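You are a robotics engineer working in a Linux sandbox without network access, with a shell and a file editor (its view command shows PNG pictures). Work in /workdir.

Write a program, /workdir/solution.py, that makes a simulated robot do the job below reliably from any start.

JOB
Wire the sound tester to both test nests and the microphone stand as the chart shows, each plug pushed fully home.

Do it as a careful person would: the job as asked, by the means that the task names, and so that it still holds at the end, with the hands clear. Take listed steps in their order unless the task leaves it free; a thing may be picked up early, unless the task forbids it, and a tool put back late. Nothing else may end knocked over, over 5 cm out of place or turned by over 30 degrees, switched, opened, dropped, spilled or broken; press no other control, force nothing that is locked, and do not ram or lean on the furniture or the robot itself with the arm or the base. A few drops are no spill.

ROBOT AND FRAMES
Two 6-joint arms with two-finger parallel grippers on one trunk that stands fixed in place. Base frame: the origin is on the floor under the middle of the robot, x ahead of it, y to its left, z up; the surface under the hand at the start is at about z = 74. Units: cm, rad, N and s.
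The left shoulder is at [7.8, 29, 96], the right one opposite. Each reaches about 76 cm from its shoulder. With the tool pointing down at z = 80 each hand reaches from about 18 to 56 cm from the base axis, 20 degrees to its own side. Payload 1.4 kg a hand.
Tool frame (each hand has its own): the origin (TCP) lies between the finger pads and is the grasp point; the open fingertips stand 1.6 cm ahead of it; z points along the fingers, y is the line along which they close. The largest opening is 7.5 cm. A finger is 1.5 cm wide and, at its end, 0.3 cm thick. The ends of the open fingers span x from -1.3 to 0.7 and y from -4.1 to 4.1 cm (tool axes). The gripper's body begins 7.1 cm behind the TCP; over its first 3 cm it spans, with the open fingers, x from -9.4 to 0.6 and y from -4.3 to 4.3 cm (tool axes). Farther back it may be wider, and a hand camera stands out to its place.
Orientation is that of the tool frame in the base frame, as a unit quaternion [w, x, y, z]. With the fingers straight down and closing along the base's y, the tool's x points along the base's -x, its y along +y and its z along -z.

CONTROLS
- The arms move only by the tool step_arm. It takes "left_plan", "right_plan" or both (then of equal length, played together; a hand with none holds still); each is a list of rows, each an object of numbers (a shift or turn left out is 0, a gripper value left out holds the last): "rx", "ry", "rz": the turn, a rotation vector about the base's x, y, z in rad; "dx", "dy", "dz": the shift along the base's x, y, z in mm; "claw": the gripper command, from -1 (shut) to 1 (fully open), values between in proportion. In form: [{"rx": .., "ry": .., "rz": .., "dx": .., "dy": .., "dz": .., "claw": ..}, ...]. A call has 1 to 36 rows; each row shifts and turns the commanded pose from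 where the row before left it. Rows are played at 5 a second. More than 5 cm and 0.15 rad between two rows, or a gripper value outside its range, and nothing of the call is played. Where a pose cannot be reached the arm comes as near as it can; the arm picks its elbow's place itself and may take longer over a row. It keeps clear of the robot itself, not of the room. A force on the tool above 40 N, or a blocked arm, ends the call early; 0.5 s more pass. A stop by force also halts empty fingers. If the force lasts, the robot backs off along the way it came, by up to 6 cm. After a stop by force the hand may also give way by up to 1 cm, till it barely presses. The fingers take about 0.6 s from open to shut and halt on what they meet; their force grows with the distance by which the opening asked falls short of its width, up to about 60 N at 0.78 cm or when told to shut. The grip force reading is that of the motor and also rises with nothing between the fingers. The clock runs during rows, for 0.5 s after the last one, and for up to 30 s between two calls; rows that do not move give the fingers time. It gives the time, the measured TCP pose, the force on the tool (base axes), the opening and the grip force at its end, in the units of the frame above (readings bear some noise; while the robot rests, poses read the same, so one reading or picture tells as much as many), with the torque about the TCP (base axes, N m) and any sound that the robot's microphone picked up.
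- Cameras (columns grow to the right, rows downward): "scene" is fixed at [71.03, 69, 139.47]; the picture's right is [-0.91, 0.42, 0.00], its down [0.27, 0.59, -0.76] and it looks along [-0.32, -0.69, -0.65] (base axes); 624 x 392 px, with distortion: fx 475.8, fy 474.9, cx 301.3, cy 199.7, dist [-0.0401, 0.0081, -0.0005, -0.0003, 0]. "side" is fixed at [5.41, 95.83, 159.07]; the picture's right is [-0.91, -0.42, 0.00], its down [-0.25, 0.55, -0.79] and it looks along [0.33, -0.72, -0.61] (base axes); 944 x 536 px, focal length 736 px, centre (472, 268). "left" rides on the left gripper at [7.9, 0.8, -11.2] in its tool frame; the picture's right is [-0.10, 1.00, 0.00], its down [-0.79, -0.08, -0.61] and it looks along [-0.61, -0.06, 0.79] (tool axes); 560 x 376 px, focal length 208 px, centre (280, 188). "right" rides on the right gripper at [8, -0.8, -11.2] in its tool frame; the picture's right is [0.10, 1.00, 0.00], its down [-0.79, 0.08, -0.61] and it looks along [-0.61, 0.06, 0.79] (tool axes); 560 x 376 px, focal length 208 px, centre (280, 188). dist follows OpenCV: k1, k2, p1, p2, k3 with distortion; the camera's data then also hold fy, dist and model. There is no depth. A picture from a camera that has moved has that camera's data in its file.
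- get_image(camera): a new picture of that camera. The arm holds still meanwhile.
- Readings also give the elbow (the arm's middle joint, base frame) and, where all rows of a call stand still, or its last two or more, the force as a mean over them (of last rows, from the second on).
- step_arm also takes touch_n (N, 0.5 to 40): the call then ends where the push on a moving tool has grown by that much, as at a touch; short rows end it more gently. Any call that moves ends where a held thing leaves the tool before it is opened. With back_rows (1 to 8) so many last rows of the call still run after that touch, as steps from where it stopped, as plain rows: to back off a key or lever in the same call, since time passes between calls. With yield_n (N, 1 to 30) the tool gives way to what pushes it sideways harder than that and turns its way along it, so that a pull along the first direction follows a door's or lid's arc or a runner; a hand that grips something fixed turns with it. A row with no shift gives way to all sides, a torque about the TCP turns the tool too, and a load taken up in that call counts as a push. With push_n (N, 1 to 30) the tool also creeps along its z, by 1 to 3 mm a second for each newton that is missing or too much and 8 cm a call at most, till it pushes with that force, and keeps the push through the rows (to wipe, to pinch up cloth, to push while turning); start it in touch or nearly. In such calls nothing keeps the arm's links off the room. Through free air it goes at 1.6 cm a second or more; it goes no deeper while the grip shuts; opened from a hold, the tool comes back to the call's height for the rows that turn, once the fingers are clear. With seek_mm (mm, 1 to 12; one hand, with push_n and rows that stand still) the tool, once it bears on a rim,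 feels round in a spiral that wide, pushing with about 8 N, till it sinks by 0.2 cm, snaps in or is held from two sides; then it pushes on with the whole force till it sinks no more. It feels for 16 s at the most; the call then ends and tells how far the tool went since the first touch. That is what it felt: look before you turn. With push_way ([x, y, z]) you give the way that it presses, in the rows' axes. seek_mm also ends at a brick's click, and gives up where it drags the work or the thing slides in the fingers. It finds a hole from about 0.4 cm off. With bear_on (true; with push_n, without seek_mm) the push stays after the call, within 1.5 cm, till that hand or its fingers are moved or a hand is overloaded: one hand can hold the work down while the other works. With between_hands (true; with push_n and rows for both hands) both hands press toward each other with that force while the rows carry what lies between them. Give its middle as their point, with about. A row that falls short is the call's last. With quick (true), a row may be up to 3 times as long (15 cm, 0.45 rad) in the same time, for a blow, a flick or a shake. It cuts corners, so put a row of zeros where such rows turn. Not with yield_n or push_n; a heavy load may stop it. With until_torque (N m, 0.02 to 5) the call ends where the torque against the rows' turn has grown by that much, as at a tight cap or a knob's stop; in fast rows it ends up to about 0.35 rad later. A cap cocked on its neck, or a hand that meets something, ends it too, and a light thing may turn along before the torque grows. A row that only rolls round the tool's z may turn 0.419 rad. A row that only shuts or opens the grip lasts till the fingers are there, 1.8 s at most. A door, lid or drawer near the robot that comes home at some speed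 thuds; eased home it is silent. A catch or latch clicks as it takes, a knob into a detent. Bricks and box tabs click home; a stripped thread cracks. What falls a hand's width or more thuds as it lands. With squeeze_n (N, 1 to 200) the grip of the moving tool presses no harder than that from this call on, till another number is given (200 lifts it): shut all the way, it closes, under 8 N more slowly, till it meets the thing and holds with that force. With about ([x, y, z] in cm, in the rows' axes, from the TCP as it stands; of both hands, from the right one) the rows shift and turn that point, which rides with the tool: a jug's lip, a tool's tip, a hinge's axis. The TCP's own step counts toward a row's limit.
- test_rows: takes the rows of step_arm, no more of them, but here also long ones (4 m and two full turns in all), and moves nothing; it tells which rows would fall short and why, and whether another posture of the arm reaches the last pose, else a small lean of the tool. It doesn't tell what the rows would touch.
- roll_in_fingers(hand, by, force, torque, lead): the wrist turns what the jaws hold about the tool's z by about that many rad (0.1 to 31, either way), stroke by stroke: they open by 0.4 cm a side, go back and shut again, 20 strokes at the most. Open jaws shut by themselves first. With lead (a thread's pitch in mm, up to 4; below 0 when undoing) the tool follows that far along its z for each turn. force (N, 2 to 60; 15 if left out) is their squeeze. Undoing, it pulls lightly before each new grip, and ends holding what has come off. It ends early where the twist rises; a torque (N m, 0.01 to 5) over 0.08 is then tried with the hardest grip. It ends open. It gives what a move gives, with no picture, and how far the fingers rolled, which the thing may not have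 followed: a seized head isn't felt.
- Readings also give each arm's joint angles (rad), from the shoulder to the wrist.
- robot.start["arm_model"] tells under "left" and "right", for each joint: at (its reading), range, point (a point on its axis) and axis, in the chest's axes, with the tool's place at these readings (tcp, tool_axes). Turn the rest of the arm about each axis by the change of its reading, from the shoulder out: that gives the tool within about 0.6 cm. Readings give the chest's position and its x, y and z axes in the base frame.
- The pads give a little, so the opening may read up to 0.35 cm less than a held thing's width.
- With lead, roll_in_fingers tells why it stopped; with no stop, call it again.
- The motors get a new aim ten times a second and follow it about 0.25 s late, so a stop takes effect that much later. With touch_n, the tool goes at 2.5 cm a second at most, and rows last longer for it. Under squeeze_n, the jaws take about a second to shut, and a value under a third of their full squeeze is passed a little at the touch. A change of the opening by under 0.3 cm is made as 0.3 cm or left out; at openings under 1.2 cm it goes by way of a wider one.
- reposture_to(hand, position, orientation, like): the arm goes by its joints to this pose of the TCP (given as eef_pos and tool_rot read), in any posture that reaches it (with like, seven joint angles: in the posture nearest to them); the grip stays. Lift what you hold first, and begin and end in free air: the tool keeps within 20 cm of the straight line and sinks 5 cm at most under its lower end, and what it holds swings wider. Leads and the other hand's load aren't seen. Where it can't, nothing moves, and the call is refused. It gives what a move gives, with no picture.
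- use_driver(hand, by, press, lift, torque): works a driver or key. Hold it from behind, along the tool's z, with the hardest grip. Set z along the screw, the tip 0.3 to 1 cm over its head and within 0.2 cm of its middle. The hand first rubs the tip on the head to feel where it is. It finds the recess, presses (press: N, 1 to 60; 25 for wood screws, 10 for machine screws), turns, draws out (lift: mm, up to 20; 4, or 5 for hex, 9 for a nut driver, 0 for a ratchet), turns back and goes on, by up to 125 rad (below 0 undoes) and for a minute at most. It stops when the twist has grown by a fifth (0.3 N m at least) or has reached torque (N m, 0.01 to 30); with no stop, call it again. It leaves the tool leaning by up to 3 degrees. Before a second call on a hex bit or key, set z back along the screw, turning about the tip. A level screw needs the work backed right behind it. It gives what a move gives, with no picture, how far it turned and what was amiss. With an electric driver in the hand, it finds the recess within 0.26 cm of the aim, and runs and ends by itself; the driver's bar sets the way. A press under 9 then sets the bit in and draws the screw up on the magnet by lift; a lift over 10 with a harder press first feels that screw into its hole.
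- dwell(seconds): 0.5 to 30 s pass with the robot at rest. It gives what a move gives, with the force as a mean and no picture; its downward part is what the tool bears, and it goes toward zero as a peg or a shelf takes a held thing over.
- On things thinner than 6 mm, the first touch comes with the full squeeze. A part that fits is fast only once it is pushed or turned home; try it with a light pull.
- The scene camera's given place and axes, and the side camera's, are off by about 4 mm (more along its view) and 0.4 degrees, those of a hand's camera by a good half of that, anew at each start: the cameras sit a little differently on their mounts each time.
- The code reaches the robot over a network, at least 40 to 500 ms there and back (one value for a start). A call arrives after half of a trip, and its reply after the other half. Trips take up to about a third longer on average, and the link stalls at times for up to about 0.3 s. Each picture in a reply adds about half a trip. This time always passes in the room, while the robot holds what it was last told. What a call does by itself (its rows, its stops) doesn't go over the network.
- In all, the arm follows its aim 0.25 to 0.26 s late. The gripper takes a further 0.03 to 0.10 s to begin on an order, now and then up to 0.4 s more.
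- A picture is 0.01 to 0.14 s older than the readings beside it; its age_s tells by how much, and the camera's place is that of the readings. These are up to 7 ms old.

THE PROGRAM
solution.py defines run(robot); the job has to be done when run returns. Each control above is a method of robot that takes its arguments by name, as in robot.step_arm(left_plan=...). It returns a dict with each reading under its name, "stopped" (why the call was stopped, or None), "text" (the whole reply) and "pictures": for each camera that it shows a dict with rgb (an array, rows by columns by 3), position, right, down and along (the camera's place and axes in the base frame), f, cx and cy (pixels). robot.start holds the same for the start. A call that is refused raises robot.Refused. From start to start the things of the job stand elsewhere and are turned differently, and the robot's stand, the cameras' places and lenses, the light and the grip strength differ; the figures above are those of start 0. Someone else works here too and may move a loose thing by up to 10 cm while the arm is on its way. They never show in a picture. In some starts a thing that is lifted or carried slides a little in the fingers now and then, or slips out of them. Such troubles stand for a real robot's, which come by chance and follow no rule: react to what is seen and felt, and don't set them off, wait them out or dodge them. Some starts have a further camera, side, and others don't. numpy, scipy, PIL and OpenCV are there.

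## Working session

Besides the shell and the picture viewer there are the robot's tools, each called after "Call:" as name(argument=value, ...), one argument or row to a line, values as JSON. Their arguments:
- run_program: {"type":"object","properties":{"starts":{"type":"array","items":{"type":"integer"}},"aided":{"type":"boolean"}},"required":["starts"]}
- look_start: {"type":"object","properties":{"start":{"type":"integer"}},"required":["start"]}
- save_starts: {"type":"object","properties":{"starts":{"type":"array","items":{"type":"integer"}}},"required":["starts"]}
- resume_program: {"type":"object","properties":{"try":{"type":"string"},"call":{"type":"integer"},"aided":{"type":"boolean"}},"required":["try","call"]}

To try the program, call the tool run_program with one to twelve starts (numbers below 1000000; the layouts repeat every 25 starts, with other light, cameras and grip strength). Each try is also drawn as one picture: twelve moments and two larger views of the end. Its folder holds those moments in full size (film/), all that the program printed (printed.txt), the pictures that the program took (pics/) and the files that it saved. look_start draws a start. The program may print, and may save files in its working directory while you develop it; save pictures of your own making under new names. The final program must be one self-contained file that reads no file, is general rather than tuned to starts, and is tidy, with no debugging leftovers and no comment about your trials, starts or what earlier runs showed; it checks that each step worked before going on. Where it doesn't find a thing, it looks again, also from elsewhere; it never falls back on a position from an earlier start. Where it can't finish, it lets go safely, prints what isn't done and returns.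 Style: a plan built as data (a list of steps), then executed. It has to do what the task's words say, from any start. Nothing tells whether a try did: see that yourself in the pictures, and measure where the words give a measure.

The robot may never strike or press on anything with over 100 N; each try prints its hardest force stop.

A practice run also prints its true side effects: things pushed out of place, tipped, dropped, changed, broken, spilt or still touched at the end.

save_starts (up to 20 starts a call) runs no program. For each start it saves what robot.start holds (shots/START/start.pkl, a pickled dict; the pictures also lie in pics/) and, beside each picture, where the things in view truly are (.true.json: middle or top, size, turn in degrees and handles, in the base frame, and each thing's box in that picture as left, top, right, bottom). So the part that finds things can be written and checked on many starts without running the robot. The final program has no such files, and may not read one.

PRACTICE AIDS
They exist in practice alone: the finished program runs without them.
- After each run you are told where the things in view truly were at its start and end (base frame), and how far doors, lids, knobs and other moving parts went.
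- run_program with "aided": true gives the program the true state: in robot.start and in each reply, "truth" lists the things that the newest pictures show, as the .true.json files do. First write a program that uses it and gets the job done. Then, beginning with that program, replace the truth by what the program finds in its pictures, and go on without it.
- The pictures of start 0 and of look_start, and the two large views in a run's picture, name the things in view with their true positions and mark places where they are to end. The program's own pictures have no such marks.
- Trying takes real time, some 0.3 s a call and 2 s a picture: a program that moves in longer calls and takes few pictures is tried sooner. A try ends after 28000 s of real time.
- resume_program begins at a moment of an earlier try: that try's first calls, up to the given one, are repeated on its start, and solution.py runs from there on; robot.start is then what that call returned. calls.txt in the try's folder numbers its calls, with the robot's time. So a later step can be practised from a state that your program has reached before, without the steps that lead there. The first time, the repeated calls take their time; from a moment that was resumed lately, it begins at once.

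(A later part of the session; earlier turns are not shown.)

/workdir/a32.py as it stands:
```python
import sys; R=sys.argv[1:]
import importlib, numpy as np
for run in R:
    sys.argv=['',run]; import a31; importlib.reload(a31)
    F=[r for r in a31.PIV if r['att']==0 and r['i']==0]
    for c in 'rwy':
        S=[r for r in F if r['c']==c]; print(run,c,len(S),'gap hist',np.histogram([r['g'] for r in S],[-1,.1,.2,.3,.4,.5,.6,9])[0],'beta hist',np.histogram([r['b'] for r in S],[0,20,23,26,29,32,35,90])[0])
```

Call:
run_program(
  starts=[38,46,35,48,32,39,52,54,55,56,58,59],
  aided=true,
)

```text
start 38: the program ran to its end; ended at 3300 s after 1915 calls; force stops 0; side effects: none; picture: runs/017_start38/film.png
truly, at the start (base frame, cm): red lead middle [40.3, 31.6, 74.3]; red plug middle [33.3, 40.4, 74.6], turned -100.0 degrees; red plug middle [32.3, 35.4, 74.6], turned -100.0 degrees; white lead middle [36.9, 14.7, 74.3]; white plug middle [26.3, 18.6, 74.6], turned -97.0 degrees; white plug middle [26.3, 13.5, 74.6], turned -98.0 degrees; white lead middle [33.2, 8.2, 74.4]; white plug middle [21.8, 7.1, 74.6], turned -72.0 degrees; white plug middle [23.5, 2.2, 74.6], turned -71.0 degrees; red lead middle [33.5, -13.6, 74.3]; red plug middle [24.7, -7.5, 74.6], turned -111.0 degrees; red plug middle [22.8, -12.3, 74.6], turned -111.0 degrees; yellow lead middle [39.6, -25.1, 74.3]; yellow plug middle [28.7, -22.2, 74.7], turned -92.0 degrees; yellow plug middle [28.5, -27.4, 74.7], turned -92.0 degrees; test speaker middle [58.8, -11.0, 80.6], turned -90.0 degrees
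truly, at the end (base frame, cm): red lead middle [47.8, 24.1, 81.2]; red plug middle [48.0, 30.3, 79.7], turned -99.0 degrees; red plug middle [48.0, 20.0, 80.3], turned -107.0 degrees; white lead middle [39.2, 6.2, 77.6]; white plug middle [29.6, -2.8, 74.8], turned 138.0 degrees; white plug middle [48.0, 11.0, 80.1], turned -82.0 degrees; white lead middle [48.3, 25.6, 82.6]; white plug middle [48.0, 35.6, 79.5], turned 52.0 degrees; white plug middle [48.0, 15.5, 80.1], turned -101.0 degrees; red lead middle [49.2, -3.2, 82.8]; red plug middle [48.0, 6.5, 80.3], turned 70.0 degrees; red plug middle [48.0, -8.4, 79.7], turned -53.0 degrees; yellow lead middle [48.1, -11.6, 80.9]; yellow plug middle [48.0, 2.0, 79.3], turned 180.0 degrees; yellow plug middle [48.0, -23.2, 78.7], turned -91.0 degrees; test speaker middle [58.8, 33.0, 80.6], turned -90.0 degrees
yellow lead: the plug won't tilt in the fingers
white lead: the plug won't tilt in the fingers
white lead: the pin doesn't find the hole
white lead: the plug won't tilt in the fingers
white lead: the fingers can't get down to the plug
white lead: the plug doesn't snap in
white lead: the fingers can't get down to the plug
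white lead: the plug doesn't snap in
white lead: the plug doesn't snap in
white lead: the plug doesn't snap in
white lead: the plug doesn't snap in
white lead: the plug won't tilt in the fingers
white lead: the plug doesn't snap in
white lead: the plug doesn't snap in
Not done: join tester AUDIO 2 to nest 2 AUDIO

start 46: the program ran to its end; ended at 2238 s after 1103 calls; force stops 0; side effects: none; picture: runs/017_start46/film.png
truly, at the start (base frame, cm): red lead middle [37.4, 37.6, 74.3]; red plug middle [26.3, 37.3, 74.6], turned -75.0 degrees; red plug middle [27.6, 32.3, 74.6], turned -75.0 degrees; white lead middle [39.9, 13.2, 74.3]; white plug middle [29.5, 14.7, 74.6], turned -65.0 degrees; white plug middle [31.7, 10.0, 74.6], turned -65.0 degrees; white lead middle [38.8, 0.5, 74.2]; white plug middle [30.3, 4.4, 74.6], turned -121.0 degrees; white plug middle [27.6, 0.0, 74.6], turned -121.0 degrees; red lead middle [32.2, -11.7, 74.3]; red plug middle [21.6, -9.8, 74.6], turned -86.0 degrees; red plug middle [22.0, -15.0, 74.6], turned -86.0 degrees; yellow lead middle [42.5, -22.8, 74.3]; yellow plug middle [36.9, -21.7, 74.7], turned -116.0 degrees; yellow plug middle [34.6, -26.4, 74.7], turned -116.0 degrees; test speaker middle [58.8, 28.0, 80.6], turned -90.0 degrees
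truly, at the end (base frame, cm): red lead middle [46.9, 23.5, 80.9]; red plug middle [48.0, 25.4, 79.7], turned -86.0 degrees; red plug middle [48.0, 15.0, 80.3], turned 26.0 degrees; white lead middle [45.0, 18.7, 81.9]; white plug middle [48.0, 10.5, 80.1], turned -136.0 degrees; white plug middle [48.0, 30.6, 79.5], turned -135.0 degrees; white lead middle [43.3, -5.7, 83.8]; white plug middle [48.0, 6.0, 80.1], turned -124.0 degrees; white plug middle [48.0, -18.6, 79.5], turned 90.0 degrees; red lead middle [49.6, -6.0, 89.9]; red plug middle [48.0, 1.5, 80.3], turned -148.0 degrees; red plug middle [48.0, -13.4, 79.7], turned -76.0 degrees; yellow lead middle [49.7, -16.4, 87.9]; yellow plug middle [48.0, -3.0, 79.3], turned -29.0 degrees; yellow plug middle [48.0, -28.2, 78.7], turned -97.0 degrees; test speaker middle [58.8, 28.0, 80.6], turned -90.0 degrees
white lead: the plug is held too near its nose
white lead: the plug is held too near its nose
white lead: the plug is held too near its nose
white lead: the plug is held too near its nose
white lead: the plug is held too near its nose
white lead: the plug is held too near its nose
white lead: there is no plug between the fingers
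white lead: the plug is held too near its nose
white lead: the plug isn't where it was
white lead: the plug isn't where it was
white lead: the plug isn't where it was
Not done: join tester AUDIO 2 to nest 2 AUDIO

start 35: the program ran to its end; ended at 1529 s after 844 calls; force stops 0; side effects: none; picture: runs/017_start35/film.png
truly, at the start (base frame, cm): red lead middle [42.9, 34.8, 74.2]; red plug middle [32.3, 39.1, 74.6], turned -90.0 degrees; red plug middle [32.3, 33.9, 74.6], turned -90.0 degrees; white lead middle [45.2, 21.9, 74.3]; white plug middle [36.8, 25.2, 74.6], turned -110.0 degrees; white plug middle [35.0, 20.4, 74.6], turned -110.0 degrees; white lead middle [47.2, 10.8, 74.4]; white plug middle [41.7, 13.9, 74.6], turned -116.0 degrees; white plug middle [39.4, 9.3, 74.6], turned -116.0 degrees; red lead middle [39.5, 3.3, 74.3]; red plug middle [28.8, 6.2, 74.6], turned -76.0 degrees; red plug middle [30.1, 1.1, 74.6], turned -76.0 degrees; yellow lead middle [47.4, -13.6, 74.3]; yellow plug middle [40.0, -16.4, 74.7], turned -79.0 degrees; yellow plug middle [41.0, -21.4, 74.7], turned -79.0 degrees; test speaker middle [63.8, -6.0, 80.6], turned -90.0 degrees
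truly, at the end (base frame, cm): red lead middle [53.8, 32.3, 82.4]; red plug middle [53.0, 35.4, 79.7], turned -75.0 degrees; red plug middle [53.0, 25.0, 80.3], turned 38.0 degrees; white lead middle [52.9, 29.7, 82.2]; white plug middle [53.0, 40.6, 79.5], turned -87.0 degrees; white plug middle [53.0, 20.5, 80.1], turned -111.0 degrees; white lead middle [52.5, 4.4, 83.6]; white plug middle [53.0, -8.6, 79.5], turned -74.0 degrees; white plug middle [53.0, 16.0, 80.1], turned -96.0 degrees; red lead middle [53.4, 3.5, 81.9]; red plug middle [53.0, 11.5, 80.3], turned -157.0 degrees; red plug middle [53.0, -3.4, 79.7], turned -70.0 degrees; yellow lead middle [54.0, -5.6, 82.7]; yellow plug middle [53.0, -18.2, 78.7], turned -66.0 degrees; yellow plug middle [53.0, 7.0, 79.3], turned 19.0 degrees; test speaker middle [63.8, 38.0, 80.6], turned -90.0 degrees
yellow lead: the plug won't tilt in the fingers
yellow lead: the plug won't tilt in the fingers
All leads are plugged in.

start 48: the program ran to its end; ended at 1458 s after 813 calls; force stops 0; side effects: none; picture: runs/017_start48/film.png
truly, at the start (base frame, cm): red lead middle [41.0, 22.0, 74.3]; red plug middle [34.9, 31.3, 74.6], turned -100.0 degrees; red plug middle [34.0, 26.2, 74.6], turned -100.0 degrees; white lead middle [37.7, 2.7, 74.3]; white plug middle [28.6, 8.8, 74.6], turned -110.0 degrees; white plug middle [26.8, 4.0, 74.6], turned -110.0 degrees; white lead middle [33.9, -5.7, 74.3]; white plug middle [23.3, -1.4, 74.6], turned -99.0 degrees; white plug middle [22.5, -6.5, 74.6], turned -99.0 degrees; red lead middle [32.7, -20.2, 74.3]; red plug middle [22.7, -16.3, 74.6], turned -97.0 degrees; red plug middle [22.1, -21.4, 74.6], turned -97.0 degrees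; yellow lead middle [37.8, -37.3, 74.3]; yellow plug middle [27.4, -30.9, 74.7], turned -110.0 degrees; yellow plug middle [25.6, -35.7, 74.7], turned -110.0 degrees; test speaker middle [58.8, -21.0, 80.6], turned -90.0 degrees
truly, at the end (base frame, cm): red lead middle [51.7, 11.1, 83.2]; red plug middle [48.0, 20.4, 79.7], turned -98.0 degrees; red plug middle [48.0, 10.0, 80.3], turned -105.0 degrees; white lead middle [46.7, 13.6, 81.0]; white plug middle [48.0, 25.6, 79.5], turned 168.0 degrees; white plug middle [48.0, 5.5, 80.1], turned -129.0 degrees; white lead middle [50.8, -11.2, 87.7]; white plug middle [48.0, 1.0, 80.1], turned -117.0 degrees; white plug middle [48.0, -23.6, 79.5], turned -20.0 degrees; red lead middle [51.4, -12.2, 83.8]; red plug middle [48.0, -3.5, 80.3], turned -124.0 degrees; red plug middle [48.0, -18.4, 79.7], turned -87.0 degrees; yellow lead middle [47.7, -21.2, 82.1]; yellow plug middle [48.0, -33.2, 78.7], turned -96.0 degrees; yellow plug middle [48.0, -8.0, 79.3], turned 108.0 degrees; test speaker middle [58.8, 23.0, 80.6], turned -90.0 degrees
yellow lead: the plug won't tilt in the fingers
yellow lead: the plug won't tilt in the fingers
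yellow lead: the plug won't tilt in the fingers
yellow lead: the fingers can't get down to the plug
yellow lead: the fingers can't get down to the plug
yellow lead: the fingers can't get down to the plug
All leads are plugged in.

start 32: the program ran to its end; ended at 1319 s after 800 calls; force stops 0; side effects: none; picture: runs/017_start32/film.png
truly, at the start (base frame, cm): red lead middle [41.3, 29.2, 74.3]; red plug middle [34.4, 36.9, 74.6], turned -81.0 degrees; red plug middle [35.2, 31.8, 74.6], turned -81.0 degrees; white lead middle [33.0, 13.9, 74.3]; white plug middle [22.8, 18.0, 74.6], turned -98.0 degrees; white plug middle [22.1, 12.9, 74.6], turned -98.0 degrees; white lead middle [34.4, 2.3, 74.3]; white plug middle [23.0, 2.7, 74.6], turned -79.0 degrees; white plug middle [24.0, -2.4, 74.6], turned -79.0 degrees; red lead middle [41.4, -9.1, 74.2]; red plug middle [34.3, -5.2, 74.6], turned -109.0 degrees; red plug middle [32.6, -10.1, 74.6], turned -109.0 degrees; yellow lead middle [42.1, -20.8, 75.4]; yellow plug middle [33.2, -18.8, 74.7], turned -69.0 degrees; yellow plug middle [35.1, -23.6, 74.7], turned -69.0 degrees; test speaker middle [58.8, 28.0, 80.6], turned -90.0 degrees
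truly, at the end (base frame, cm): red lead middle [52.0, 18.1, 82.3]; red plug middle [48.0, 25.4, 79.7], turned -105.0 degrees; red plug middle [48.0, 15.0, 80.3], turned -132.0 degrees; white lead middle [49.5, 19.2, 84.6]; white plug middle [48.0, 30.6, 79.5], turned -80.0 degrees; white plug middle [48.0, 10.5, 80.1], turned -87.0 degrees; white lead middle [48.0, -6.0, 83.0]; white plug middle [48.0, 6.0, 80.1], turned -110.0 degrees; white plug middle [48.0, -18.6, 79.5], turned -13.0 degrees; red lead middle [50.4, -5.1, 85.4]; red plug middle [48.0, 1.5, 80.3], turned -134.0 degrees; red plug middle [48.0, -13.4, 79.7], turned -79.0 degrees; yellow lead middle [46.2, -17.3, 85.4]; yellow plug middle [48.0, -3.0, 79.3], turned -102.0 degrees; yellow plug middle [48.0, -28.2, 78.7], turned -99.0 degrees; test speaker middle [58.8, 28.0, 80.6], turned -90.0 degrees
white lead: the plug is held too near its nose
All leads are plugged in.

start 39: the program ran to its end; ended at 1753 s after 935 calls; force stops 0; side effects: none; picture: runs/017_start39/film.png
truly, at the start (base frame, cm): red lead middle [46.1, 31.3, 74.3]; red plug middle [38.2, 37.3, 74.6], turned -67.0 degrees; red plug middle [40.2, 32.5, 74.6], turned -67.0 degrees; white lead middle [37.5, 14.0, 74.3]; white plug middle [29.3, 21.4, 74.6], turned -118.0 degrees; white plug middle [26.9, 16.8, 74.6], turned -118.0 degrees; white lead middle [48.5, 7.8, 77.9]; white plug middle [38.7, 10.6, 74.6], turned -70.0 degrees; white plug middle [40.5, 5.7, 74.6], turned -70.0 degrees; red lead middle [37.0, -2.0, 74.3]; red plug middle [28.2, 4.2, 74.6], turned -111.0 degrees; red plug middle [26.4, -0.6, 74.6], turned -111.0 degrees; yellow lead middle [39.5, -14.0, 74.3]; yellow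 plug middle [27.7, -11.1, 74.7], turned -92.0 degrees; yellow plug middle [27.5, -16.3, 74.7], turned -92.0 degrees; test speaker middle [63.8, -11.0, 80.6], turned -90.0 degrees
truly, at the end (base frame, cm): red lead middle [55.2, 21.6, 82.4]; red plug middle [53.0, 30.4, 79.7], turned -80.0 degrees; red plug middle [53.0, 20.0, 80.3], turned -111.0 degrees; white lead middle [52.7, 22.8, 83.1]; white plug middle [53.0, 35.6, 79.5], turned 124.0 degrees; white plug middle [53.0, 15.5, 80.1], turned -116.0 degrees; white lead middle [51.8, -1.0, 84.7]; white plug middle [53.0, -13.6, 79.5], turned -133.0 degrees; white plug middle [53.0, 11.0, 80.1], turned -83.0 degrees; red lead middle [56.6, -3.0, 86.1]; red plug middle [53.0, 6.5, 80.3], turned -108.0 degrees; red plug middle [53.0, -8.4, 79.7], turned -2.0 degrees; yellow lead middle [56.0, -10.7, 87.7]; yellow plug middle [53.0, 2.0, 79.3], turned -130.0 degrees; yellow plug middle [53.0, -23.2, 78.7], turned -90.0 degrees; test speaker middle [63.8, 33.0, 80.6], turned -90.0 degrees
yellow lead: the plug won't tilt in the fingers
yellow lead: the plug won't tilt in the fingers
yellow lead: the plug won't tilt in the fingers
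white lead: the plug is held too near its nose
All leads are plugged in.

start 52: the program ran to its end; ended at 1383 s after 690 calls; force stops 0; side effects: none; picture: runs/017_start52/film.png
truly, at the start (base frame, cm): red lead middle [40.2, 43.0, 74.3]; red plug middle [29.1, 41.4, 74.6], turned -68.0 degrees; red plug middle [31.0, 36.6, 74.6], turned -68.0 degrees; white lead middle [36.4, 23.3, 74.3]; white plug middle [25.5, 24.1, 74.6], turned -81.0 degrees; white plug middle [26.3, 19.0, 74.6], turned -81.0 degrees; white lead middle [41.0, 8.3, 74.3]; white plug middle [30.9, 13.5, 74.6], turned -104.0 degrees; white plug middle [29.6, 8.5, 74.6], turned -104.0 degrees; red lead middle [36.0, -3.4, 74.3]; red plug middle [26.5, 1.7, 74.6], turned -104.0 degrees; red plug middle [25.3, -3.3, 74.6], turned -104.0 degrees; yellow lead middle [47.6, -12.0, 74.3]; yellow plug middle [41.1, -10.5, 74.7], turned -105.0 degrees; yellow plug middle [39.7, -15.5, 74.7], turned -105.0 degrees; test speaker middle [63.8, -6.0, 80.6], turned -90.0 degrees
truly, at the end (base frame, cm): red lead middle [51.7, 33.1, 80.2]; red plug middle [53.0, 35.4, 79.7], turned -72.0 degrees; red plug middle [53.0, 25.0, 80.3], turned 39.0 degrees; white lead middle [57.9, 29.9, 85.2]; white plug middle [53.1, 40.6, 79.5], turned -122.0 degrees; white plug middle [53.0, 20.5, 80.1], turned -111.0 degrees; white lead middle [53.3, 3.2, 83.9]; white plug middle [53.0, 16.0, 80.1], turned -115.0 degrees; white plug middle [53.0, -8.6, 79.5], turned 1.0 degrees; red lead middle [54.4, 4.4, 89.9]; red plug middle [53.0, 11.5, 80.3], turned -156.0 degrees; red plug middle [53.0, -3.4, 79.7], turned -50.0 degrees; yellow lead middle [53.2, -7.2, 86.5]; yellow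 plug middle [53.0, 7.0, 79.3], turned -70.0 degrees; yellow plug middle [53.0, -18.2, 78.7], turned -70.0 degrees; test speaker middle [63.8, 38.0, 80.6], turned -90.0 degrees
white lead: the plug won't tilt in the fingers
All leads are plugged in.

start 54: the program ran to its end; ended at 1020 s after 626 calls; force stops 0; side effects: none; picture: runs/017_start54/film.png
truly, at the start (base frame, cm): red lead middle [34.8, 27.1, 74.3]; red plug middle [23.7, 27.7, 74.6], turned -80.0 degrees; red plug middle [24.6, 22.6, 74.6], turned -80.0 degrees; white lead middle [37.3, 3.5, 74.3]; white plug middle [27.1, 7.5, 74.6], turned -98.0 degrees; white plug middle [26.4, 2.3, 74.6], turned -98.0 degrees; white lead middle [40.4, -2.4, 74.5]; white plug middle [35.3, -4.0, 74.6], turned -125.0 degrees; white plug middle [32.4, -8.2, 74.6], turned -124.0 degrees; red lead middle [33.5, -8.8, 74.5]; red plug middle [22.7, -7.0, 74.6], turned -79.0 degrees; red plug middle [23.6, -12.1, 74.6], turned -79.0 degrees; yellow lead middle [35.8, -20.6, 74.3]; yellow plug middle [24.1, -24.4, 74.7], turned -60.0 degrees; yellow plug middle [26.7, -28.9, 74.7], turned -60.0 degrees; test speaker middle [58.8, -21.0, 80.6], turned -90.0 degrees
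truly, at the end (base frame, cm): red lead middle [47.0, 17.8, 80.4]; red plug middle [48.0, 20.4, 79.7], turned -93.0 degrees; red plug middle [48.1, 10.0, 80.3], turned 14.0 degrees; white lead middle [47.9, 14.0, 81.8]; white plug middle [48.0, 25.6, 79.5], turned 166.0 degrees; white plug middle [48.0, 5.5, 80.1], turned -128.0 degrees; white lead middle [47.2, -9.2, 81.8]; white plug middle [48.0, 1.0, 80.1], turned -132.0 degrees; white plug middle [48.0, -23.6, 79.5], turned -77.0 degrees; red lead middle [51.7, -13.0, 86.9]; red plug middle [48.0, -3.5, 80.3], turned -50.0 degrees; red plug middle [48.0, -18.4, 79.7], turned -50.0 degrees; yellow lead middle [50.6, -20.5, 87.9]; yellow plug middle [48.0, -8.0, 79.3], turned -109.0 degrees; yellow plug middle [48.0, -33.2, 78.7], turned -102.0 degrees; test speaker middle [58.8, 23.0, 80.6], turned -90.0 degrees
yellow lead: the plug won't tilt in the fingers
All leads are plugged in.

start 55: the program ran to its end; ended at 1170 s after 677 calls; force stops 0; side effects: none; picture: runs/017_start55/film.png
truly, at the start (base frame, cm): red lead middle [41.0, 15.6, 74.3]; red plug middle [30.8, 20.2, 74.6], turned -101.0 degrees; red plug middle [29.8, 15.1, 74.6], turned -101.0 degrees; white lead middle [47.2, 3.9, 75.5]; white plug middle [40.6, 2.4, 74.6], turned -83.0 degrees; white plug middle [41.2, -2.7, 74.6], turned -83.0 degrees; white lead middle [40.0, 2.3, 74.5]; white plug middle [29.8, 7.2, 74.6], turned -104.0 degrees; white plug middle [28.5, 2.2, 74.6], turned -104.0 degrees; red lead middle [37.7, -11.5, 74.3]; red plug middle [27.1, -12.8, 74.6], turned -69.0 degrees; red plug middle [28.9, -17.6, 74.6], turned -69.0 degrees; yellow lead middle [47.0, -24.6, 74.3]; yellow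 plug middle [38.4, -21.6, 74.7], turned -88.0 degrees; yellow plug middle [38.6, -26.8, 74.7], turned -88.0 degrees; test speaker middle [63.8, 23.0, 80.6], turned -90.0 degrees
truly, at the end (base frame, cm): red lead middle [56.2, 14.7, 90.0]; red plug middle [53.0, 20.4, 79.7], turned -101.0 degrees; red plug middle [53.0, 10.0, 80.3], turned -67.0 degrees; white lead middle [52.1, -10.1, 83.0]; white plug middle [53.0, 1.0, 80.1], turned -130.0 degrees; white plug middle [53.0, -23.6, 79.5], turned -77.0 degrees; white lead middle [51.6, 14.2, 82.8]; white plug middle [53.0, 25.6, 79.5], turned -86.0 degrees; white plug middle [53.0, 5.5, 80.1], turned -92.0 degrees; red lead middle [54.2, -10.0, 89.9]; red plug middle [53.0, -3.5, 80.3], turned -105.0 degrees; red plug middle [53.0, -18.4, 79.7], turned -84.0 degrees; yellow lead middle [54.1, -20.9, 87.8]; yellow plug middle [53.0, -8.0, 79.3], turned -110.0 degrees; yellow plug middle [53.0, -33.2, 78.7], turned -89.0 degrees
yellow lead: the plug won't tilt in the fingers
yellow lead: the plug won't tilt in the fingers
All leads are plugged in.

start 56: the program ran to its end; ended at 1673 s after 929 calls; force stops 0; side effects: none; picture: runs/017_start56/film.png
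truly, at the start (base frame, cm): red lead middle [35.4, 16.7, 74.3]; red plug middle [24.3, 16.0, 74.6], turned -73.0 degrees; red plug middle [25.8, 11.0, 74.6], turned -73.0 degrees; white lead middle [46.0, 1.4, 74.9]; white plug middle [38.2, 4.7, 74.6], turned -108.0 degrees; white plug middle [36.7, -0.3, 74.6], turned -108.0 degrees; white lead middle [37.2, 4.5, 74.3]; white plug middle [25.9, 3.7, 74.6], turned -73.0 degrees; white plug middle [27.5, -1.3, 74.6], turned -73.0 degrees; red lead middle [45.2, -18.6, 74.3]; red plug middle [35.1, -17.2, 74.6], turned -65.0 degrees; red plug middle [37.3, -21.8, 74.6], turned -65.0 degrees; yellow lead middle [43.4, -34.7, 74.3]; yellow plug middle [32.1, -36.3, 74.7], turned -81.0 degrees; yellow plug middle [32.9, -41.4, 74.7], turned -81.0 degrees; test speaker middle [63.8, -26.0, 80.6], turned -90.0 degrees
truly, at the end (base frame, cm): red lead middle [57.5, 10.4, 83.0]; red plug middle [53.0, 15.4, 79.7], turned -98.0 degrees; red plug middle [53.0, 5.0, 80.3], turned 0.0 degrees; white lead middle [51.9, 6.9, 82.8]; white plug middle [53.0, 20.6, 79.5], turned 25.0 degrees; white plug middle [53.0, 0.5, 80.1], turned -50.0 degrees; white lead middle [52.1, -12.8, 82.2]; white plug middle [53.0, -3.9, 80.1], turned -52.0 degrees; white plug middle [53.0, -28.5, 79.5], turned 45.0 degrees; red lead middle [51.6, -18.5, 81.2]; red plug middle [53.0, -8.5, 80.3], turned -132.0 degrees; red plug middle [53.0, -23.4, 79.7], turned -91.0 degrees; yellow lead middle [54.9, -27.1, 85.1]; yellow plug middle [53.0, -13.0, 79.3], turned -50.0 degrees; yellow plug middle [53.0, -38.2, 78.7], turned -103.0 degrees
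yellow lead: the plug won't tilt in the fingers
yellow lead: the plug won't tilt in the fingers
yellow lead: the plug won't tilt in the fingers
All leads are plugged in.

start 58: the program ran to its end; ended at 1484 s after 936 calls; force stops 3, the hardest at 40 N; side effects: none; picture: runs/017_start58/film.png
truly, at the start (base frame, cm): red lead middle [47.3, 18.1, 76.1]; red plug middle [41.0, 26.4, 74.6], turned -128.0 degrees; red plug middle [37.9, 22.4, 74.6], turned -128.0 degrees; white lead middle [37.9, 11.6, 74.3]; white plug middle [27.0, 11.7, 74.6], turned -77.0 degrees; white plug middle [28.2, 6.7, 74.6], turned -77.0 degrees; white lead middle [45.2, -3.9, 74.2]; white plug middle [35.3, -2.2, 74.6], turned -88.0 degrees; white plug middle [35.5, -7.4, 74.6], turned -88.0 degrees; red lead middle [42.3, -16.3, 74.3]; red plug middle [32.3, -12.3, 74.6], turned -98.0 degrees; red plug middle [31.6, -17.4, 74.6], turned -98.0 degrees; yellow lead middle [44.4, -29.1, 74.3]; yellow plug middle [34.1, -33.4, 74.7], turned -69.0 degrees; yellow plug middle [35.9, -38.2, 74.7], turned -69.0 degrees; test speaker middle [63.8, -21.0, 80.6], turned -90.0 degrees
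truly, at the end (base frame, cm): red lead middle [48.6, 18.7, 83.9]; red plug middle [53.0, 20.4, 79.8], turned -93.0 degrees; red plug middle [53.0, 10.0, 80.4], turned -68.0 degrees; white lead middle [51.8, 14.8, 83.4]; white plug middle [53.0, 25.6, 79.5], turned 148.0 degrees; white plug middle [53.0, 5.5, 80.1], turned 106.0 degrees; white lead middle [53.4, -9.4, 82.8]; white plug middle [53.0, 1.0, 80.1], turned -114.0 degrees; white plug middle [53.0, -23.6, 79.5], turned -72.0 degrees; red lead middle [53.3, -13.3, 82.4]; red plug middle [53.1, -3.5, 80.3], turned -178.0 degrees; red plug middle [53.0, -18.4, 79.7], turned -86.0 degrees; yellow lead middle [56.7, -20.6, 86.7]; yellow plug middle [53.0, -8.0, 79.3], turned -76.0 degrees; yellow plug middle [53.0, -33.2, 78.7], turned -50.0 degrees; test speaker middle [63.8, 23.0, 80.6], turned -90.0 degrees
yellow lead: the plug won't tilt in the fingers
yellow lead: stopped in row 14 (right hand): the force on the tool passed its limit at 40 N (the readings are from after the stop); the commanded pose is now the measured one
white lead: the pin doesn't find the hole
white lead: the plug won't tilt in the fingers
white lead: stopped in row 4 (left hand): the force on the tool passed its limit at 40 N (the readings are from after the stop); the commanded pose is now the measured one
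left arm: stopped in row 7 (left hand): the force on the tool passed its limit at 40 N (the readings are from after the stop); the commanded pose is now the measured one
All leads are plugged in.

start 59: the program ran to its end; ended at 2893 s after 1684 calls; force stops 1, the hardest at 45 N; side effects: none; picture: runs/017_start59/film.png
truly, at the start (base frame, cm): red lead middle [40.1, 19.7, 74.2]; red plug middle [30.5, 23.9, 74.6], turned -86.0 degrees; red plug middle [30.9, 18.7, 74.6], turned -86.0 degrees; white lead middle [40.3, 7.2, 75.5]; white plug middle [30.1, 8.6, 74.6], turned -78.0 degrees; white plug middle [31.5, 3.2, 74.6], turned -78.0 degrees; white lead middle [31.9, 4.4, 74.3]; white plug middle [20.5, 3.7, 74.6], turned -73.0 degrees; white plug middle [22.0, -1.3, 74.6], turned -73.0 degrees; red lead middle [34.5, -12.9, 74.3]; red plug middle [24.4, -9.4, 74.6], turned -95.0 degrees; red plug middle [23.9, -14.5, 74.6], turned -95.0 degrees; yellow lead middle [38.4, -31.5, 74.3]; yellow plug middle [28.6, -29.3, 74.7], turned -114.0 degrees; yellow plug middle [26.5, -34.0, 74.7], turned -114.0 degrees; test speaker middle [58.8, -21.0, 80.6], turned -90.0 degrees
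truly, at the end (base frame, cm): red lead middle [48.5, 15.2, 81.4]; red plug middle [48.0, 20.4, 79.7], turned -112.0 degrees; red plug middle [48.0, 10.0, 80.3], turned -107.0 degrees; white lead middle [47.1, 15.4, 88.3]; white plug middle [48.0, 25.6, 79.5], turned -158.0 degrees; white plug middle [48.0, 5.5, 80.1], turned -115.0 degrees; white lead middle [47.2, -8.9, 83.7]; white plug middle [48.0, -23.6, 79.5], turned -127.0 degrees; white plug middle [48.0, 1.0, 80.1], turned 93.0 degrees; red lead middle [49.5, -10.5, 84.7]; red plug middle [48.0, -3.5, 80.3], turned -85.0 degrees; red plug middle [48.1, -18.4, 79.7], turned -84.0 degrees; yellow lead middle [51.3, -21.8, 84.9]; yellow plug middle [48.0, -8.0, 79.3], turned -62.0 degrees; yellow plug middle [48.0, -33.2, 78.7], turned -99.0 degrees; test speaker middle [58.8, 23.0, 80.6], turned -90.0 degrees
yellow lead: the plug won't tilt in the fingers
yellow lead: the plug won't tilt in the fingers
yellow lead: the plug won't tilt in the fingers
yellow lead: the plug won't tilt in the fingers
yellow lead: the plug won't tilt in the fingers
white lead: the plug isn't where it was
white lead: the plug doesn't snap in
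white lead: the fingers can't get down to the plug
white lead: the plug won't tilt in the fingers
white lead: the plug won't tilt in the fingers
white lead: the pin doesn't find the hole
stopped in row 12 (right hand): the force on the tool passed its limit at 45 N (the readings are from after the stop); the commanded pose is now the measured one
white lead: the plug doesn't snap in
All leads are plugged in.
```

```bash
cd /workdir; python3 a32.py 017; python3 a31.py 017; python3 a31.py 017 59,56 TMIC 8;  python3 a31.py 017 59,56 standMIC 8
```

```text
017 r 48 gap hist [39  5  0  0  0  3  1] beta hist [ 4  1  0  8 23 12  0]
017 w 48 gap hist [36  8  1  1  0  2  0] beta hist [ 3  0  0 18 20  5  2]
017 y 23 gap hist [18  2  0  0  0  2  1] beta hist [3 0 5 6 8 0 0]
r 48 failed 5
w 48 failed 6
y 23 failed 14
32:41 standMIC r a0.0 s+0 q0.69 b1>11(12) m-0.5,0.8(0.8)>-0.4,0.7 E-2.0,0.8 g0.6
32:232 TP2 l a0.0 s-0 q0.80 b12>21(24) m0.2,0.7(0.9)>0.2,0.6 E-1.7,0.4 g0.0
32:289 N1P l a0.0 s+0 q0.86 b-0>13(12) m-0.1,0.9(0.9)>-0.1,1.0 E-1.8,1.0 g0.6
32:539 TA1 l a0.0 s+0 q0.78 b-0>29(25) m-0.0,1.0(0.9)>0.0,0.8 E-1.8,0.2 g0.0
32:764 N1A l a0.0 s-0 q0.77 b14>32(26) m-0.6,0.8(0.8)>-0.5,0.5 E-2.0,0.1 g0.1
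35:42 standMIC r a0.0 s-0 q0.69 b-0>25(25) m0.0,0.8(1.0)>0.0,0.6 E-1.7,0.2 g-0.1
35:368 N2P r a0.0 s+0 q0.79 b-0>6(11) m-0.1,1.0(1.0)>-0.1,1.0 E-1.6,1.2 g0.6
38:41 standMIC r a0.0 s-0 q0.79 b-0>24(22) m0.1,0.8(0.7)>0.1,0.7 E-1.6,0.3 g-0.0
38:323 N1P l a0.0 s+0 q0.84 b-0>13(13) m0.0,0.9(1.1)>-0.1,1.0 E-2.0,0.9 g0.6
38:400 TP1 l a0.0 s+0 q0.80 b-0>32(27) m-0.1,0.9(0.9)>-0.1,0.8 E-2.0,0.1 g0.1
38:447 TA2 l a0.0 s-0 q0.69 b-1>18(15) m0.1,1.4(1.3)>0.1,1.2 E-1.8,1.0 g0.5
39:92 TMIC r a0.0 s-0 q0.76 b0>-0(8) m0.0,0.9(0.8)>0.0,0.9 E-1.6,1.3 g0.5
39:553 TP1 l a0.0 s+0 q0.80 b0>11(12) m-0.1,1.0(0.9)>-0.0,1.0 E-1.8,1.0 g0.6
39:821 TA1 l a0.0 s+0 q0.73 b-0>27(25) m-0.1,1.0(1.0)>-0.1,0.7 E-1.7,0.3 g0.0
46:34 standMIC r a0.0 s+0 q0.67 b0>26(25) m-0.1,0.7(0.8)>-0.0,0.5 E-1.9,-0.0 g-0.1
48:37 standMIC r a0.0 s-0 q0.76 b-0>25(23) m-0.1,0.8(0.8)>-0.0,0.7 E-1.9,0.2 g0.1
48:204 TMIC r a0.0 s-0 q0.75 b1>29(25) m-0.1,0.8(0.7)>-0.1,0.6 E-2.0,-0.1 g-0.0
52:552 N1A l a0.0 s-0 q0.75 b3>14(15) m0.1,0.9(1.0)>0.1,0.9 E-2.1,0.7 g0.6
54:90 TMIC r a0.0 s-0 q0.78 b0>25(24) m-0.0,0.9(1.0)>-0.0,0.7 E-1.8,0.3 g0.1
55:93 TMIC r a0.0 s-0 q0.71 b9>23(22) m0.1,0.7(0.6)>0.1,0.7 E-1.9,0.2 g0.1
56:36 standMIC r a0.0 s-0 q0.73 b-1>20(21) m0.2,0.7(0.7)>0.2,0.8 E-1.9,0.4 g0.2
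56:165 TMIC r a0.0 s-0 q0.67 b-0>28(25) m-0.1,0.9(0.7)>0.0,0.7 E-2.1,-0.1 g0.0
58:32 standMIC r a0.0 s-0 q0.72 b0>30(25) m-0.0,1.0(0.9)>0.1,0.8 E-1.8,0.1 g-0.0
59:35 standMIC r a0.0 s+0 q0.71 b-0>7(9) m-0.2,0.8(1.0)>-0.3,0.8 E-1.9,1.1 g0.7
59:102 TMIC r a0.0 s-0 q0.75 b0>30(25) m-0.0,1.0(0.9)>0.0,0.9 E-2.0,0.0 g0.1
59:723 TA2 l a0.0 s+0 q0.67 b17>37(29) m-0.0,1.4(1.5)>0.0,1.3 E-2.0,0.2 g0.1
59:1034 N1A l a0.0 s-0 q0.73 b18>29(25) m-0.2,0.9(0.9)>-0.1,0.8 E-1.9,0.2 g0.1
59:1361 N2A r a0.0 s+0 q0.67 b10>10(25) m0.2,0.3(1.3)>0.3,0.3 E-1.7,0.5 g0.1
56:165 TMIC r a0.0 s-0 q0.67 b-0>28(25) m-0.1,0.9(0.7)>0.0,0.7 E-2.1,-0.1 g0.0
56:179 TMIC r a0.1 s-9 q0.67 b29>28(25) m-0.1,0.7(0.6)>-0.0,0.7 E-1.8,0.2 g0.0
56:192 TMIC r a0.2 s+0 q0.67 b29>29(25) m-0.0,0.7(0.6)>0.0,0.7 E-2.0,-0.0 g0.0
56:230 TMIC r a1.0 s-0 q0.66 b1>26(23) m-0.0,0.9(0.7)>0.1,0.7 E-1.8,0.2 g0.0
56:244 TMIC r a1.1 s-9 q0.69 b26>31(23) m0.0,0.7(0.6)>0.0,0.6 E-1.5,0.6 g0.0
56:258 TMIC r a1.2 s+0 q0.68 b30>31(24) m-0.0,0.6(0.6)>0.0,0.6 E-1.9,0.1 g0.0
56:299 TMIC r a2.0 s-0 q0.69 b0>27(24) m0.1,0.9(0.7)>0.2,0.7 E-2.0,0.1 g0.0
56:313 TMIC r a2.1 s-9 q0.69 b27>27(24) m0.1,0.8(0.6)>0.1,0.7 E-1.7,0.4 g0.0
56:36 standMIC r a0.0 s-0 q0.73 b-1>20(21) m0.2,0.7(0.7)>0.2,0.8 E-1.9,0.4 g0.2
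56:49 standMIC r a0.1 s-9 q0.70 b20>29(25) m0.2,0.8(0.6)>0.2,0.7 E-1.9,-0.1 g-0.1
56:63 standMIC r a0.2 s+9 q0.73 b29>29(26) m0.1,0.7(0.6)>0.3,0.7 E-1.9,-0.2 g-0.1
59:35 standMIC r a0.0 s+0 q0.71 b-0>7(9) m-0.2,0.8(1.0)>-0.3,0.8 E-1.9,1.1 g0.7
59:45 standMIC r a0.1 s+9 q0.73 b7>10(10) m-0.2,0.8(0.7)>-0.3,0.9 E-2.1,0.9 g0.7
59:53 standMIC r a0.2 s-9 q0.71 b10>30(27) m-0.2,0.9(0.7)>-0.2,0.7 E-2.0,-0.0 g0.0
```

```bash
cd /workdir && cat > a34.py <<'EOF'
import sys,importlib, numpy as np
np.set_printoptions(precision=2,suppress=True,linewidth=200)
A=[]
for run in sys.argv[1:]:
    sys.argv=['',run]; import a31; importlib.reload(a31)
    A+=[[int(run),r['c']=='y',r['b'],r['b0'],r['em0'][1],r['E'][1],r['g'],r['m'][1]] for r in a31.PIV if r['i']==0 and r['g']<.25 and abs(r['em0'][1]-r['m0'][1])<.6]
A=np.array(A); run,y,b,b0,z,Ez,g,mz=A.T
for r in np.unique(run):
    for yy in (0,1):
        s=(run==r)&(y==yy); print(r,yy,s.sum(),'beta %.1f+-%.1f Ez %.2f+-%.2f mz %.2f z %.2f'%(b[s].mean(),b[s].std(),Ez[s].mean(),Ez[s].std(),mz[s].mean(),z[s].mean()))
for lo,hi in ((-1,-.5),(-.5,-.3),(-.3,-.1),(-.1,.1),(.1,.3),(.3,.5),(.5,2)):
    s=(Ez>lo)&(Ez<=hi); e=(b-6*(z-1))[s]
    if s.any(): print(lo,hi,s.sum(),'%.1f+-%.1f'%(e.mean(),e.std()),np.sort(e)[:4].round())
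for X in (np.c_[z*0+1,z],np.c_[z*0+1,z,Ez],np.c_[z*0+1,z,Ez,y],np.c_[z*0+1,z,Ez,y,g,b0]):
    w=np.linalg.lstsq(X,b,rcond=None)[0]; e=b-X@w; print(w,'sd %.2f max %.1f'%(e.std(),abs(e).max()))
EOF
python3 a34.py 015 016 017; python3 att.py 017 38,46,58,59,32,39 | grep -v MIC | cut -c1-175 | sed 's/ in the fingers//' 
```

```text
15.0 0 61 beta 29.7+-3.9 Ez -0.20+-0.31 mz 0.81 z 1.00
15.0 1 16 beta 29.9+-1.8 Ez -0.37+-0.21 mz 0.67 z 0.88
16.0 0 40 beta 30.0+-3.1 Ez -0.35+-0.34 mz 0.89 z 1.00
16.0 1 23 beta 29.7+-1.3 Ez -0.47+-0.14 mz 0.62 z 0.87
17.0 0 116 beta 30.0+-2.9 Ez -0.08+-0.20 mz 0.86 z 1.00
17.0 1 39 beta 27.6+-3.1 Ez 0.06+-0.20 mz 0.71 z 0.87
-1 -0.5 35 31.4+-2.3 [26. 28. 28. 28.]
-0.5 -0.3 64 30.7+-2.2 [24. 26. 27. 27.]
-0.3 -0.1 94 30.3+-2.0 [23. 24. 25. 26.]
-0.1 0.1 58 29.5+-2.6 [19. 26. 26. 26.]
0.1 0.3 30 27.4+-3.0 [19. 21. 24. 25.]
0.3 0.5 10 25.8+-4.4 [21. 21. 24. 25.]
0.5 2 4 22.9+-4.0 [20. 20. 22. 30.]
[20.44  9.5 ] sd 2.88 max 10.7
[19.34  9.77 -4.96] sd 2.50 max 11.2
[19.54  9.6  -4.97 -0.13] sd 2.50 max 11.1
[ 19.97   9.8   -5.46  -0.72 -11.97   0.07] sd 2.33 max 10.5
32 TA2 l #366 (-26.3,-3.5,11) t90 c0.5 o1.05  
32 TA1 l #495 (-27.2,7.1,-8) t89 c0.4 o1.06  
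32 TA1 l #516 (-23.4,-1.6,28) t89 c-0.2/0.5 o1.08 b28g0.0 b29g0.0 b30g0.0 |sh-1.00 e13 x-0.14 t1 pk0  ! is held too near its nose
32 TA1 l #573 (-21.9,7.7,-55) t82 c-0.2 o1.06 b37g0.0 b37g0.0 b37g0.0 b37g0.0 b36g0.0 |sh0.00 e36 x0.11 t10 pk11 F18 OK 
32 clean 9
38 TA2 l #428 (-27.4,-4.2,18) t88 c0.2 o1.08 b17g0.6 b18g0.5 b18g0.5 b19g0.5 b19g0.6 b20g0.5  ! won't tilt
38 TA2 l #492 (-21.0,-7.3,-17) t89 c-0.2 o1.08 b30g0.0 |sh0.00 e14 x0.11 t1 pk14  ! the pin doesn't find the hole
38 TA2 l #653 (-23.1,-2.8,60) t90 c-0.3 o1.08 b18g0.0 b18g0.0 b18g0.0 b19g0.0 b19g0.0 b19g0.0  ! won't tilt
38 N2A r0.3 #762 (-8.3,-7.4,38) t91 c0.5/0.9  ! can't get down to the plug
38 N2A REL r0.6 #782 (-8.3,-7.4,38) t92>(-17,-16,43) c-0.1 o1.12  
38 N2A r #801 (-15.8,-13.9,25) t95 c-0.1 o1.08 b29g-0.0 |sh0.00 e39 x-0.13 t0 pk1 F30  ! doesn't snap in
38 N1A   
38 N2A   
38 unplugTA2  o1.08  TEXT 990 heard: pop
38 TA2   
38 N1A   
38 unplugTA1  o1.08  TEXT 1039 heard: pop
38 TA2 l0.3 #1172 (-10.9,16.8,16) t68 c-0.1  ! can't get down to the plug
38 TA2 REL l0.6 #1193 (-10.9,16.8,16) t68>(-22,8,29) c-0.1 o1.08  
38 N2A   
38 unplugTA2  o1.08  TEXT 1300 heard: pop
38 N2A REL l #1354 (-18.6,8.8,-13) t79>(-17,-16,29) c-0.1 o1.08  
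38 N2A r0.3 #1372 (-15.3,-14.9,35) t80 c-0.1 o1.08 b28g0.0 |sh0.18 e36 x-0.21 t0 pk1 F30  ! doesn't snap in
38 N2A r #1438 (-18.9,-17.7,2) t82 c-0.1 o1.08 b26g-0.0 |sh0.00 e39 x-0.12 t1 pk1 F30  ! doesn't snap in
38 N2A r #1499 (-18.2,-13.9,9) t82 c-0.1 o1.08 b32g0.0 |sh0.00 e42 x-0.09 t2 pk1 F30  ! doesn't snap in
38 N2A r #1558 (-16.2,-18.0,10) t82 c-0.1 o1.12 b32g-0.0 |sh0.00 e46 x0.06 t0 pk3 F30  ! doesn't snap in
38 N2A r #1635 (-19.3,-15.8,7) t83 c-0.1 o1.08 b24g-0.0 b24g-0.0 b24g-0.0 b24g-0.0 b25g-0.0 b25g-0.0  ! won't tilt
38 N2A r-0.3 #1710 (-19.2,-17.9,1) t82 c-0.1 o1.08 b34g0.0 |sh0.25 e37 x0.19 t6 pk3 F30  ! doesn't snap in
38 N2A r-0.3 #1790 (-19.2,-14.2,0) t82 c-0.1 o1.12 b32g0.0 |sh0.20 e43 x0.1 t0 pk5 F30  ! doesn't snap in
38 N2A REL l #1899 (-18.6,-17.7,-1) t83>(-20,-14,14) c-0.1 o1.08  
38 clean 12
39 TP2 l #338 (-26.1,-6.2,-21) t89 c-0.2 o1.08 b32g0.0 |sh0.20 e61 x-0. t5 pk5 F24 OK 
39 TA2 l #615 (-16.4,-0.2,22) t90 c-0.1 o1.08 b30g0.0 |sh-0.92 e18 x-0.1 t1 pk0  ! is held too near its nose
39 N2A r0.3 #703 (-12.1,-9.2,42) t86 c-0.1 o1.08 b29g0.1 |sh-0.05 e45 x-0.25 t5 pk5 F18 OK 
39 clean 8
46 TP2 l-0.3 #181 (-23.4,-15.6,9) t90 c0.2 o1.09  
46 N2A r #401 (-21.8,-6.3,-4) t89 cr0.10 c-0.2 o1.08 b27g-0.0 |sh-1.00 e45 x-0.06 t1 pk0  ! is held too near its nose
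46 TA1 l #486 (-17.4,3.5,25) t89 c-0.1 o1.08 b29g0.0 |sh-0.90 e33 x-0.13 t1 pk0  ! is held too near its nose
46 TA1 l #524 (-21.4,0.7,2) t89 c-0.1 o1.08 b29g0.0 |sh-0.92 e33 x-0.1 t1 pk0  ! is held too near its nose
46 TA1 l #564 (-15.9,7.3,-39) t90 c-0.1 o1.06 b29g0.0 |sh-1.00 e17 x0.01 t3 pk0  ! is held too near its nose
46 TA1 l #603 (-17.8,5.7,40) t91 c-0.1 o1.08 b29g0.0 |sh-1.00 e37 x-0.04 t1 pk0  ! is held too near its nose
46 TA1 l #641 (-21.0,8.2,12) t89 c-0.1 o1.06 b32g0.0 |sh-1.00 e33 x-0.08 t2 pk0  ! is held too near its nose
46 TA1 l #678 (-25.5,8.3,14) t90 c0.6 o0.00  ! there is no plug between the fingers
46 N1A l #754 (-19.8,5.7,22) t89 c-0.1 o1.08 b27g0.1 |sh-1.00 e55 x0.08 t1 pk0  ! is held too near its nose
46 N1A l-0.3 #797 (-21.2,0.8,39) t90 c0.0 o1.06 b30g0.3 b36g0.0 |sh0.48 e60 x0.29 t7 pk8 F15 OK 
46 TA2 l #926 (-22.0,-5.1,-11) t90  ! isn't where it was
46 TA2 REL lP #951 (-18.9,-5.8,167) t90>(-16,-10,14)  ! isn't where it was
46 TA2 REL l-0.3P #976 (-19.1,-5.8,167) t90>(-16,-10,14)  ! isn't where it was
46 unplugN2A  o1.09  TEXT 998 heard: pop
46 TA2   
46 TA2   
46 clean 10
58 TA1 l #561 (-27.3,10.5,13) t89 c-0.1 o1.04 b30g0.0 |sh0.00 e17 x-0.02 t1 pk14  ! the pin doesn't find the hole
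58 TA1 l #711 (-19.0,4.0,30) t89 c-0.2 o1.07 b15g0.6 b15g0.6 b16g0.6 b15g0.6 b16g0.6 b16g0.6  ! won't tilt
58 N1A l0.3 #845 (-12.3,11.6,-2) t90 c-0.2 o1.04 b32g0.2 |sh0.10 e12 x-0.09 t4 pk0  STOP 870  4 (left hand):  40 N ;!  4 (left hand):  40 N ;STOP 872  7 (left hand):  40 N 
58 clean 9
59 TA2 l #693 (-28.7,2.5,16) t88  ! isn't where it was
59 TA2 l-0.3 #706 (-27.2,-2.6,17) t90 c0.1 o1.08 b37g0.1 |sh0.00 e20 x0.21 t8 pk8 F30  ! doesn't snap in
59 TA2 l #850 (-18.8,9.9,81) t95 c-0.0 o1.04 b31g0.1 |sh0.03 e18 x0.16 t4 pk4 F15 OK 
59 N2A   
59 N1A l0.3 #975 (-12.2,7.5,-1) t73 c-0.0  ! can't get down to the plug
59 N1A REL l0.6 #992 (-12.2,7.4,-1) t75>(-20,8,0) c-0.0 o1.08  
59 N1A l #1013 (-18.0,7.7,1) t81 c0.0 o1.08 b29g0.1 b29g0.1 b30g0.1 b30g0.1 b30g0.1 b30g0.1  ! won't tilt
59 N1A l #1079 (-16.5,5.4,15) t84 c0.0 o1.08 b25g0.2 b25g0.1 b26g0.1 b26g0.1 b26g0.1 b27g0.1  ! won't tilt
59 N1A l-0.3 #1139 (-17.5,8.1,6) t82 c0.1 o1.08 b36g0.1 |sh0.00 e36 x0.49 t8 pk14  ! the pin doesn't find the hole
59 N1A REL r #1314 (-18.3,8.1,9) t86>(-20,4,0) c0.0 o1.08  
59 N2A r0.3 #1344 (-7.2,-6.0,62) t90 cr0.11 c-0.0 o1.08 b10g0.1 b10g0.1 b13g0.1 |sh0.13 e22 x-0.8 t13 pk9 F30  STOP 1480  12 (right hand):  45 N ;! doesn't snap in
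59 N1A l-0.3 #1557 (-17.6,4.5,17) t86 c0.1 o1.08 b35g0.1 |sh0.00 e37 x0.36 t6 pk8 F18 OK 
59 clean 7
```

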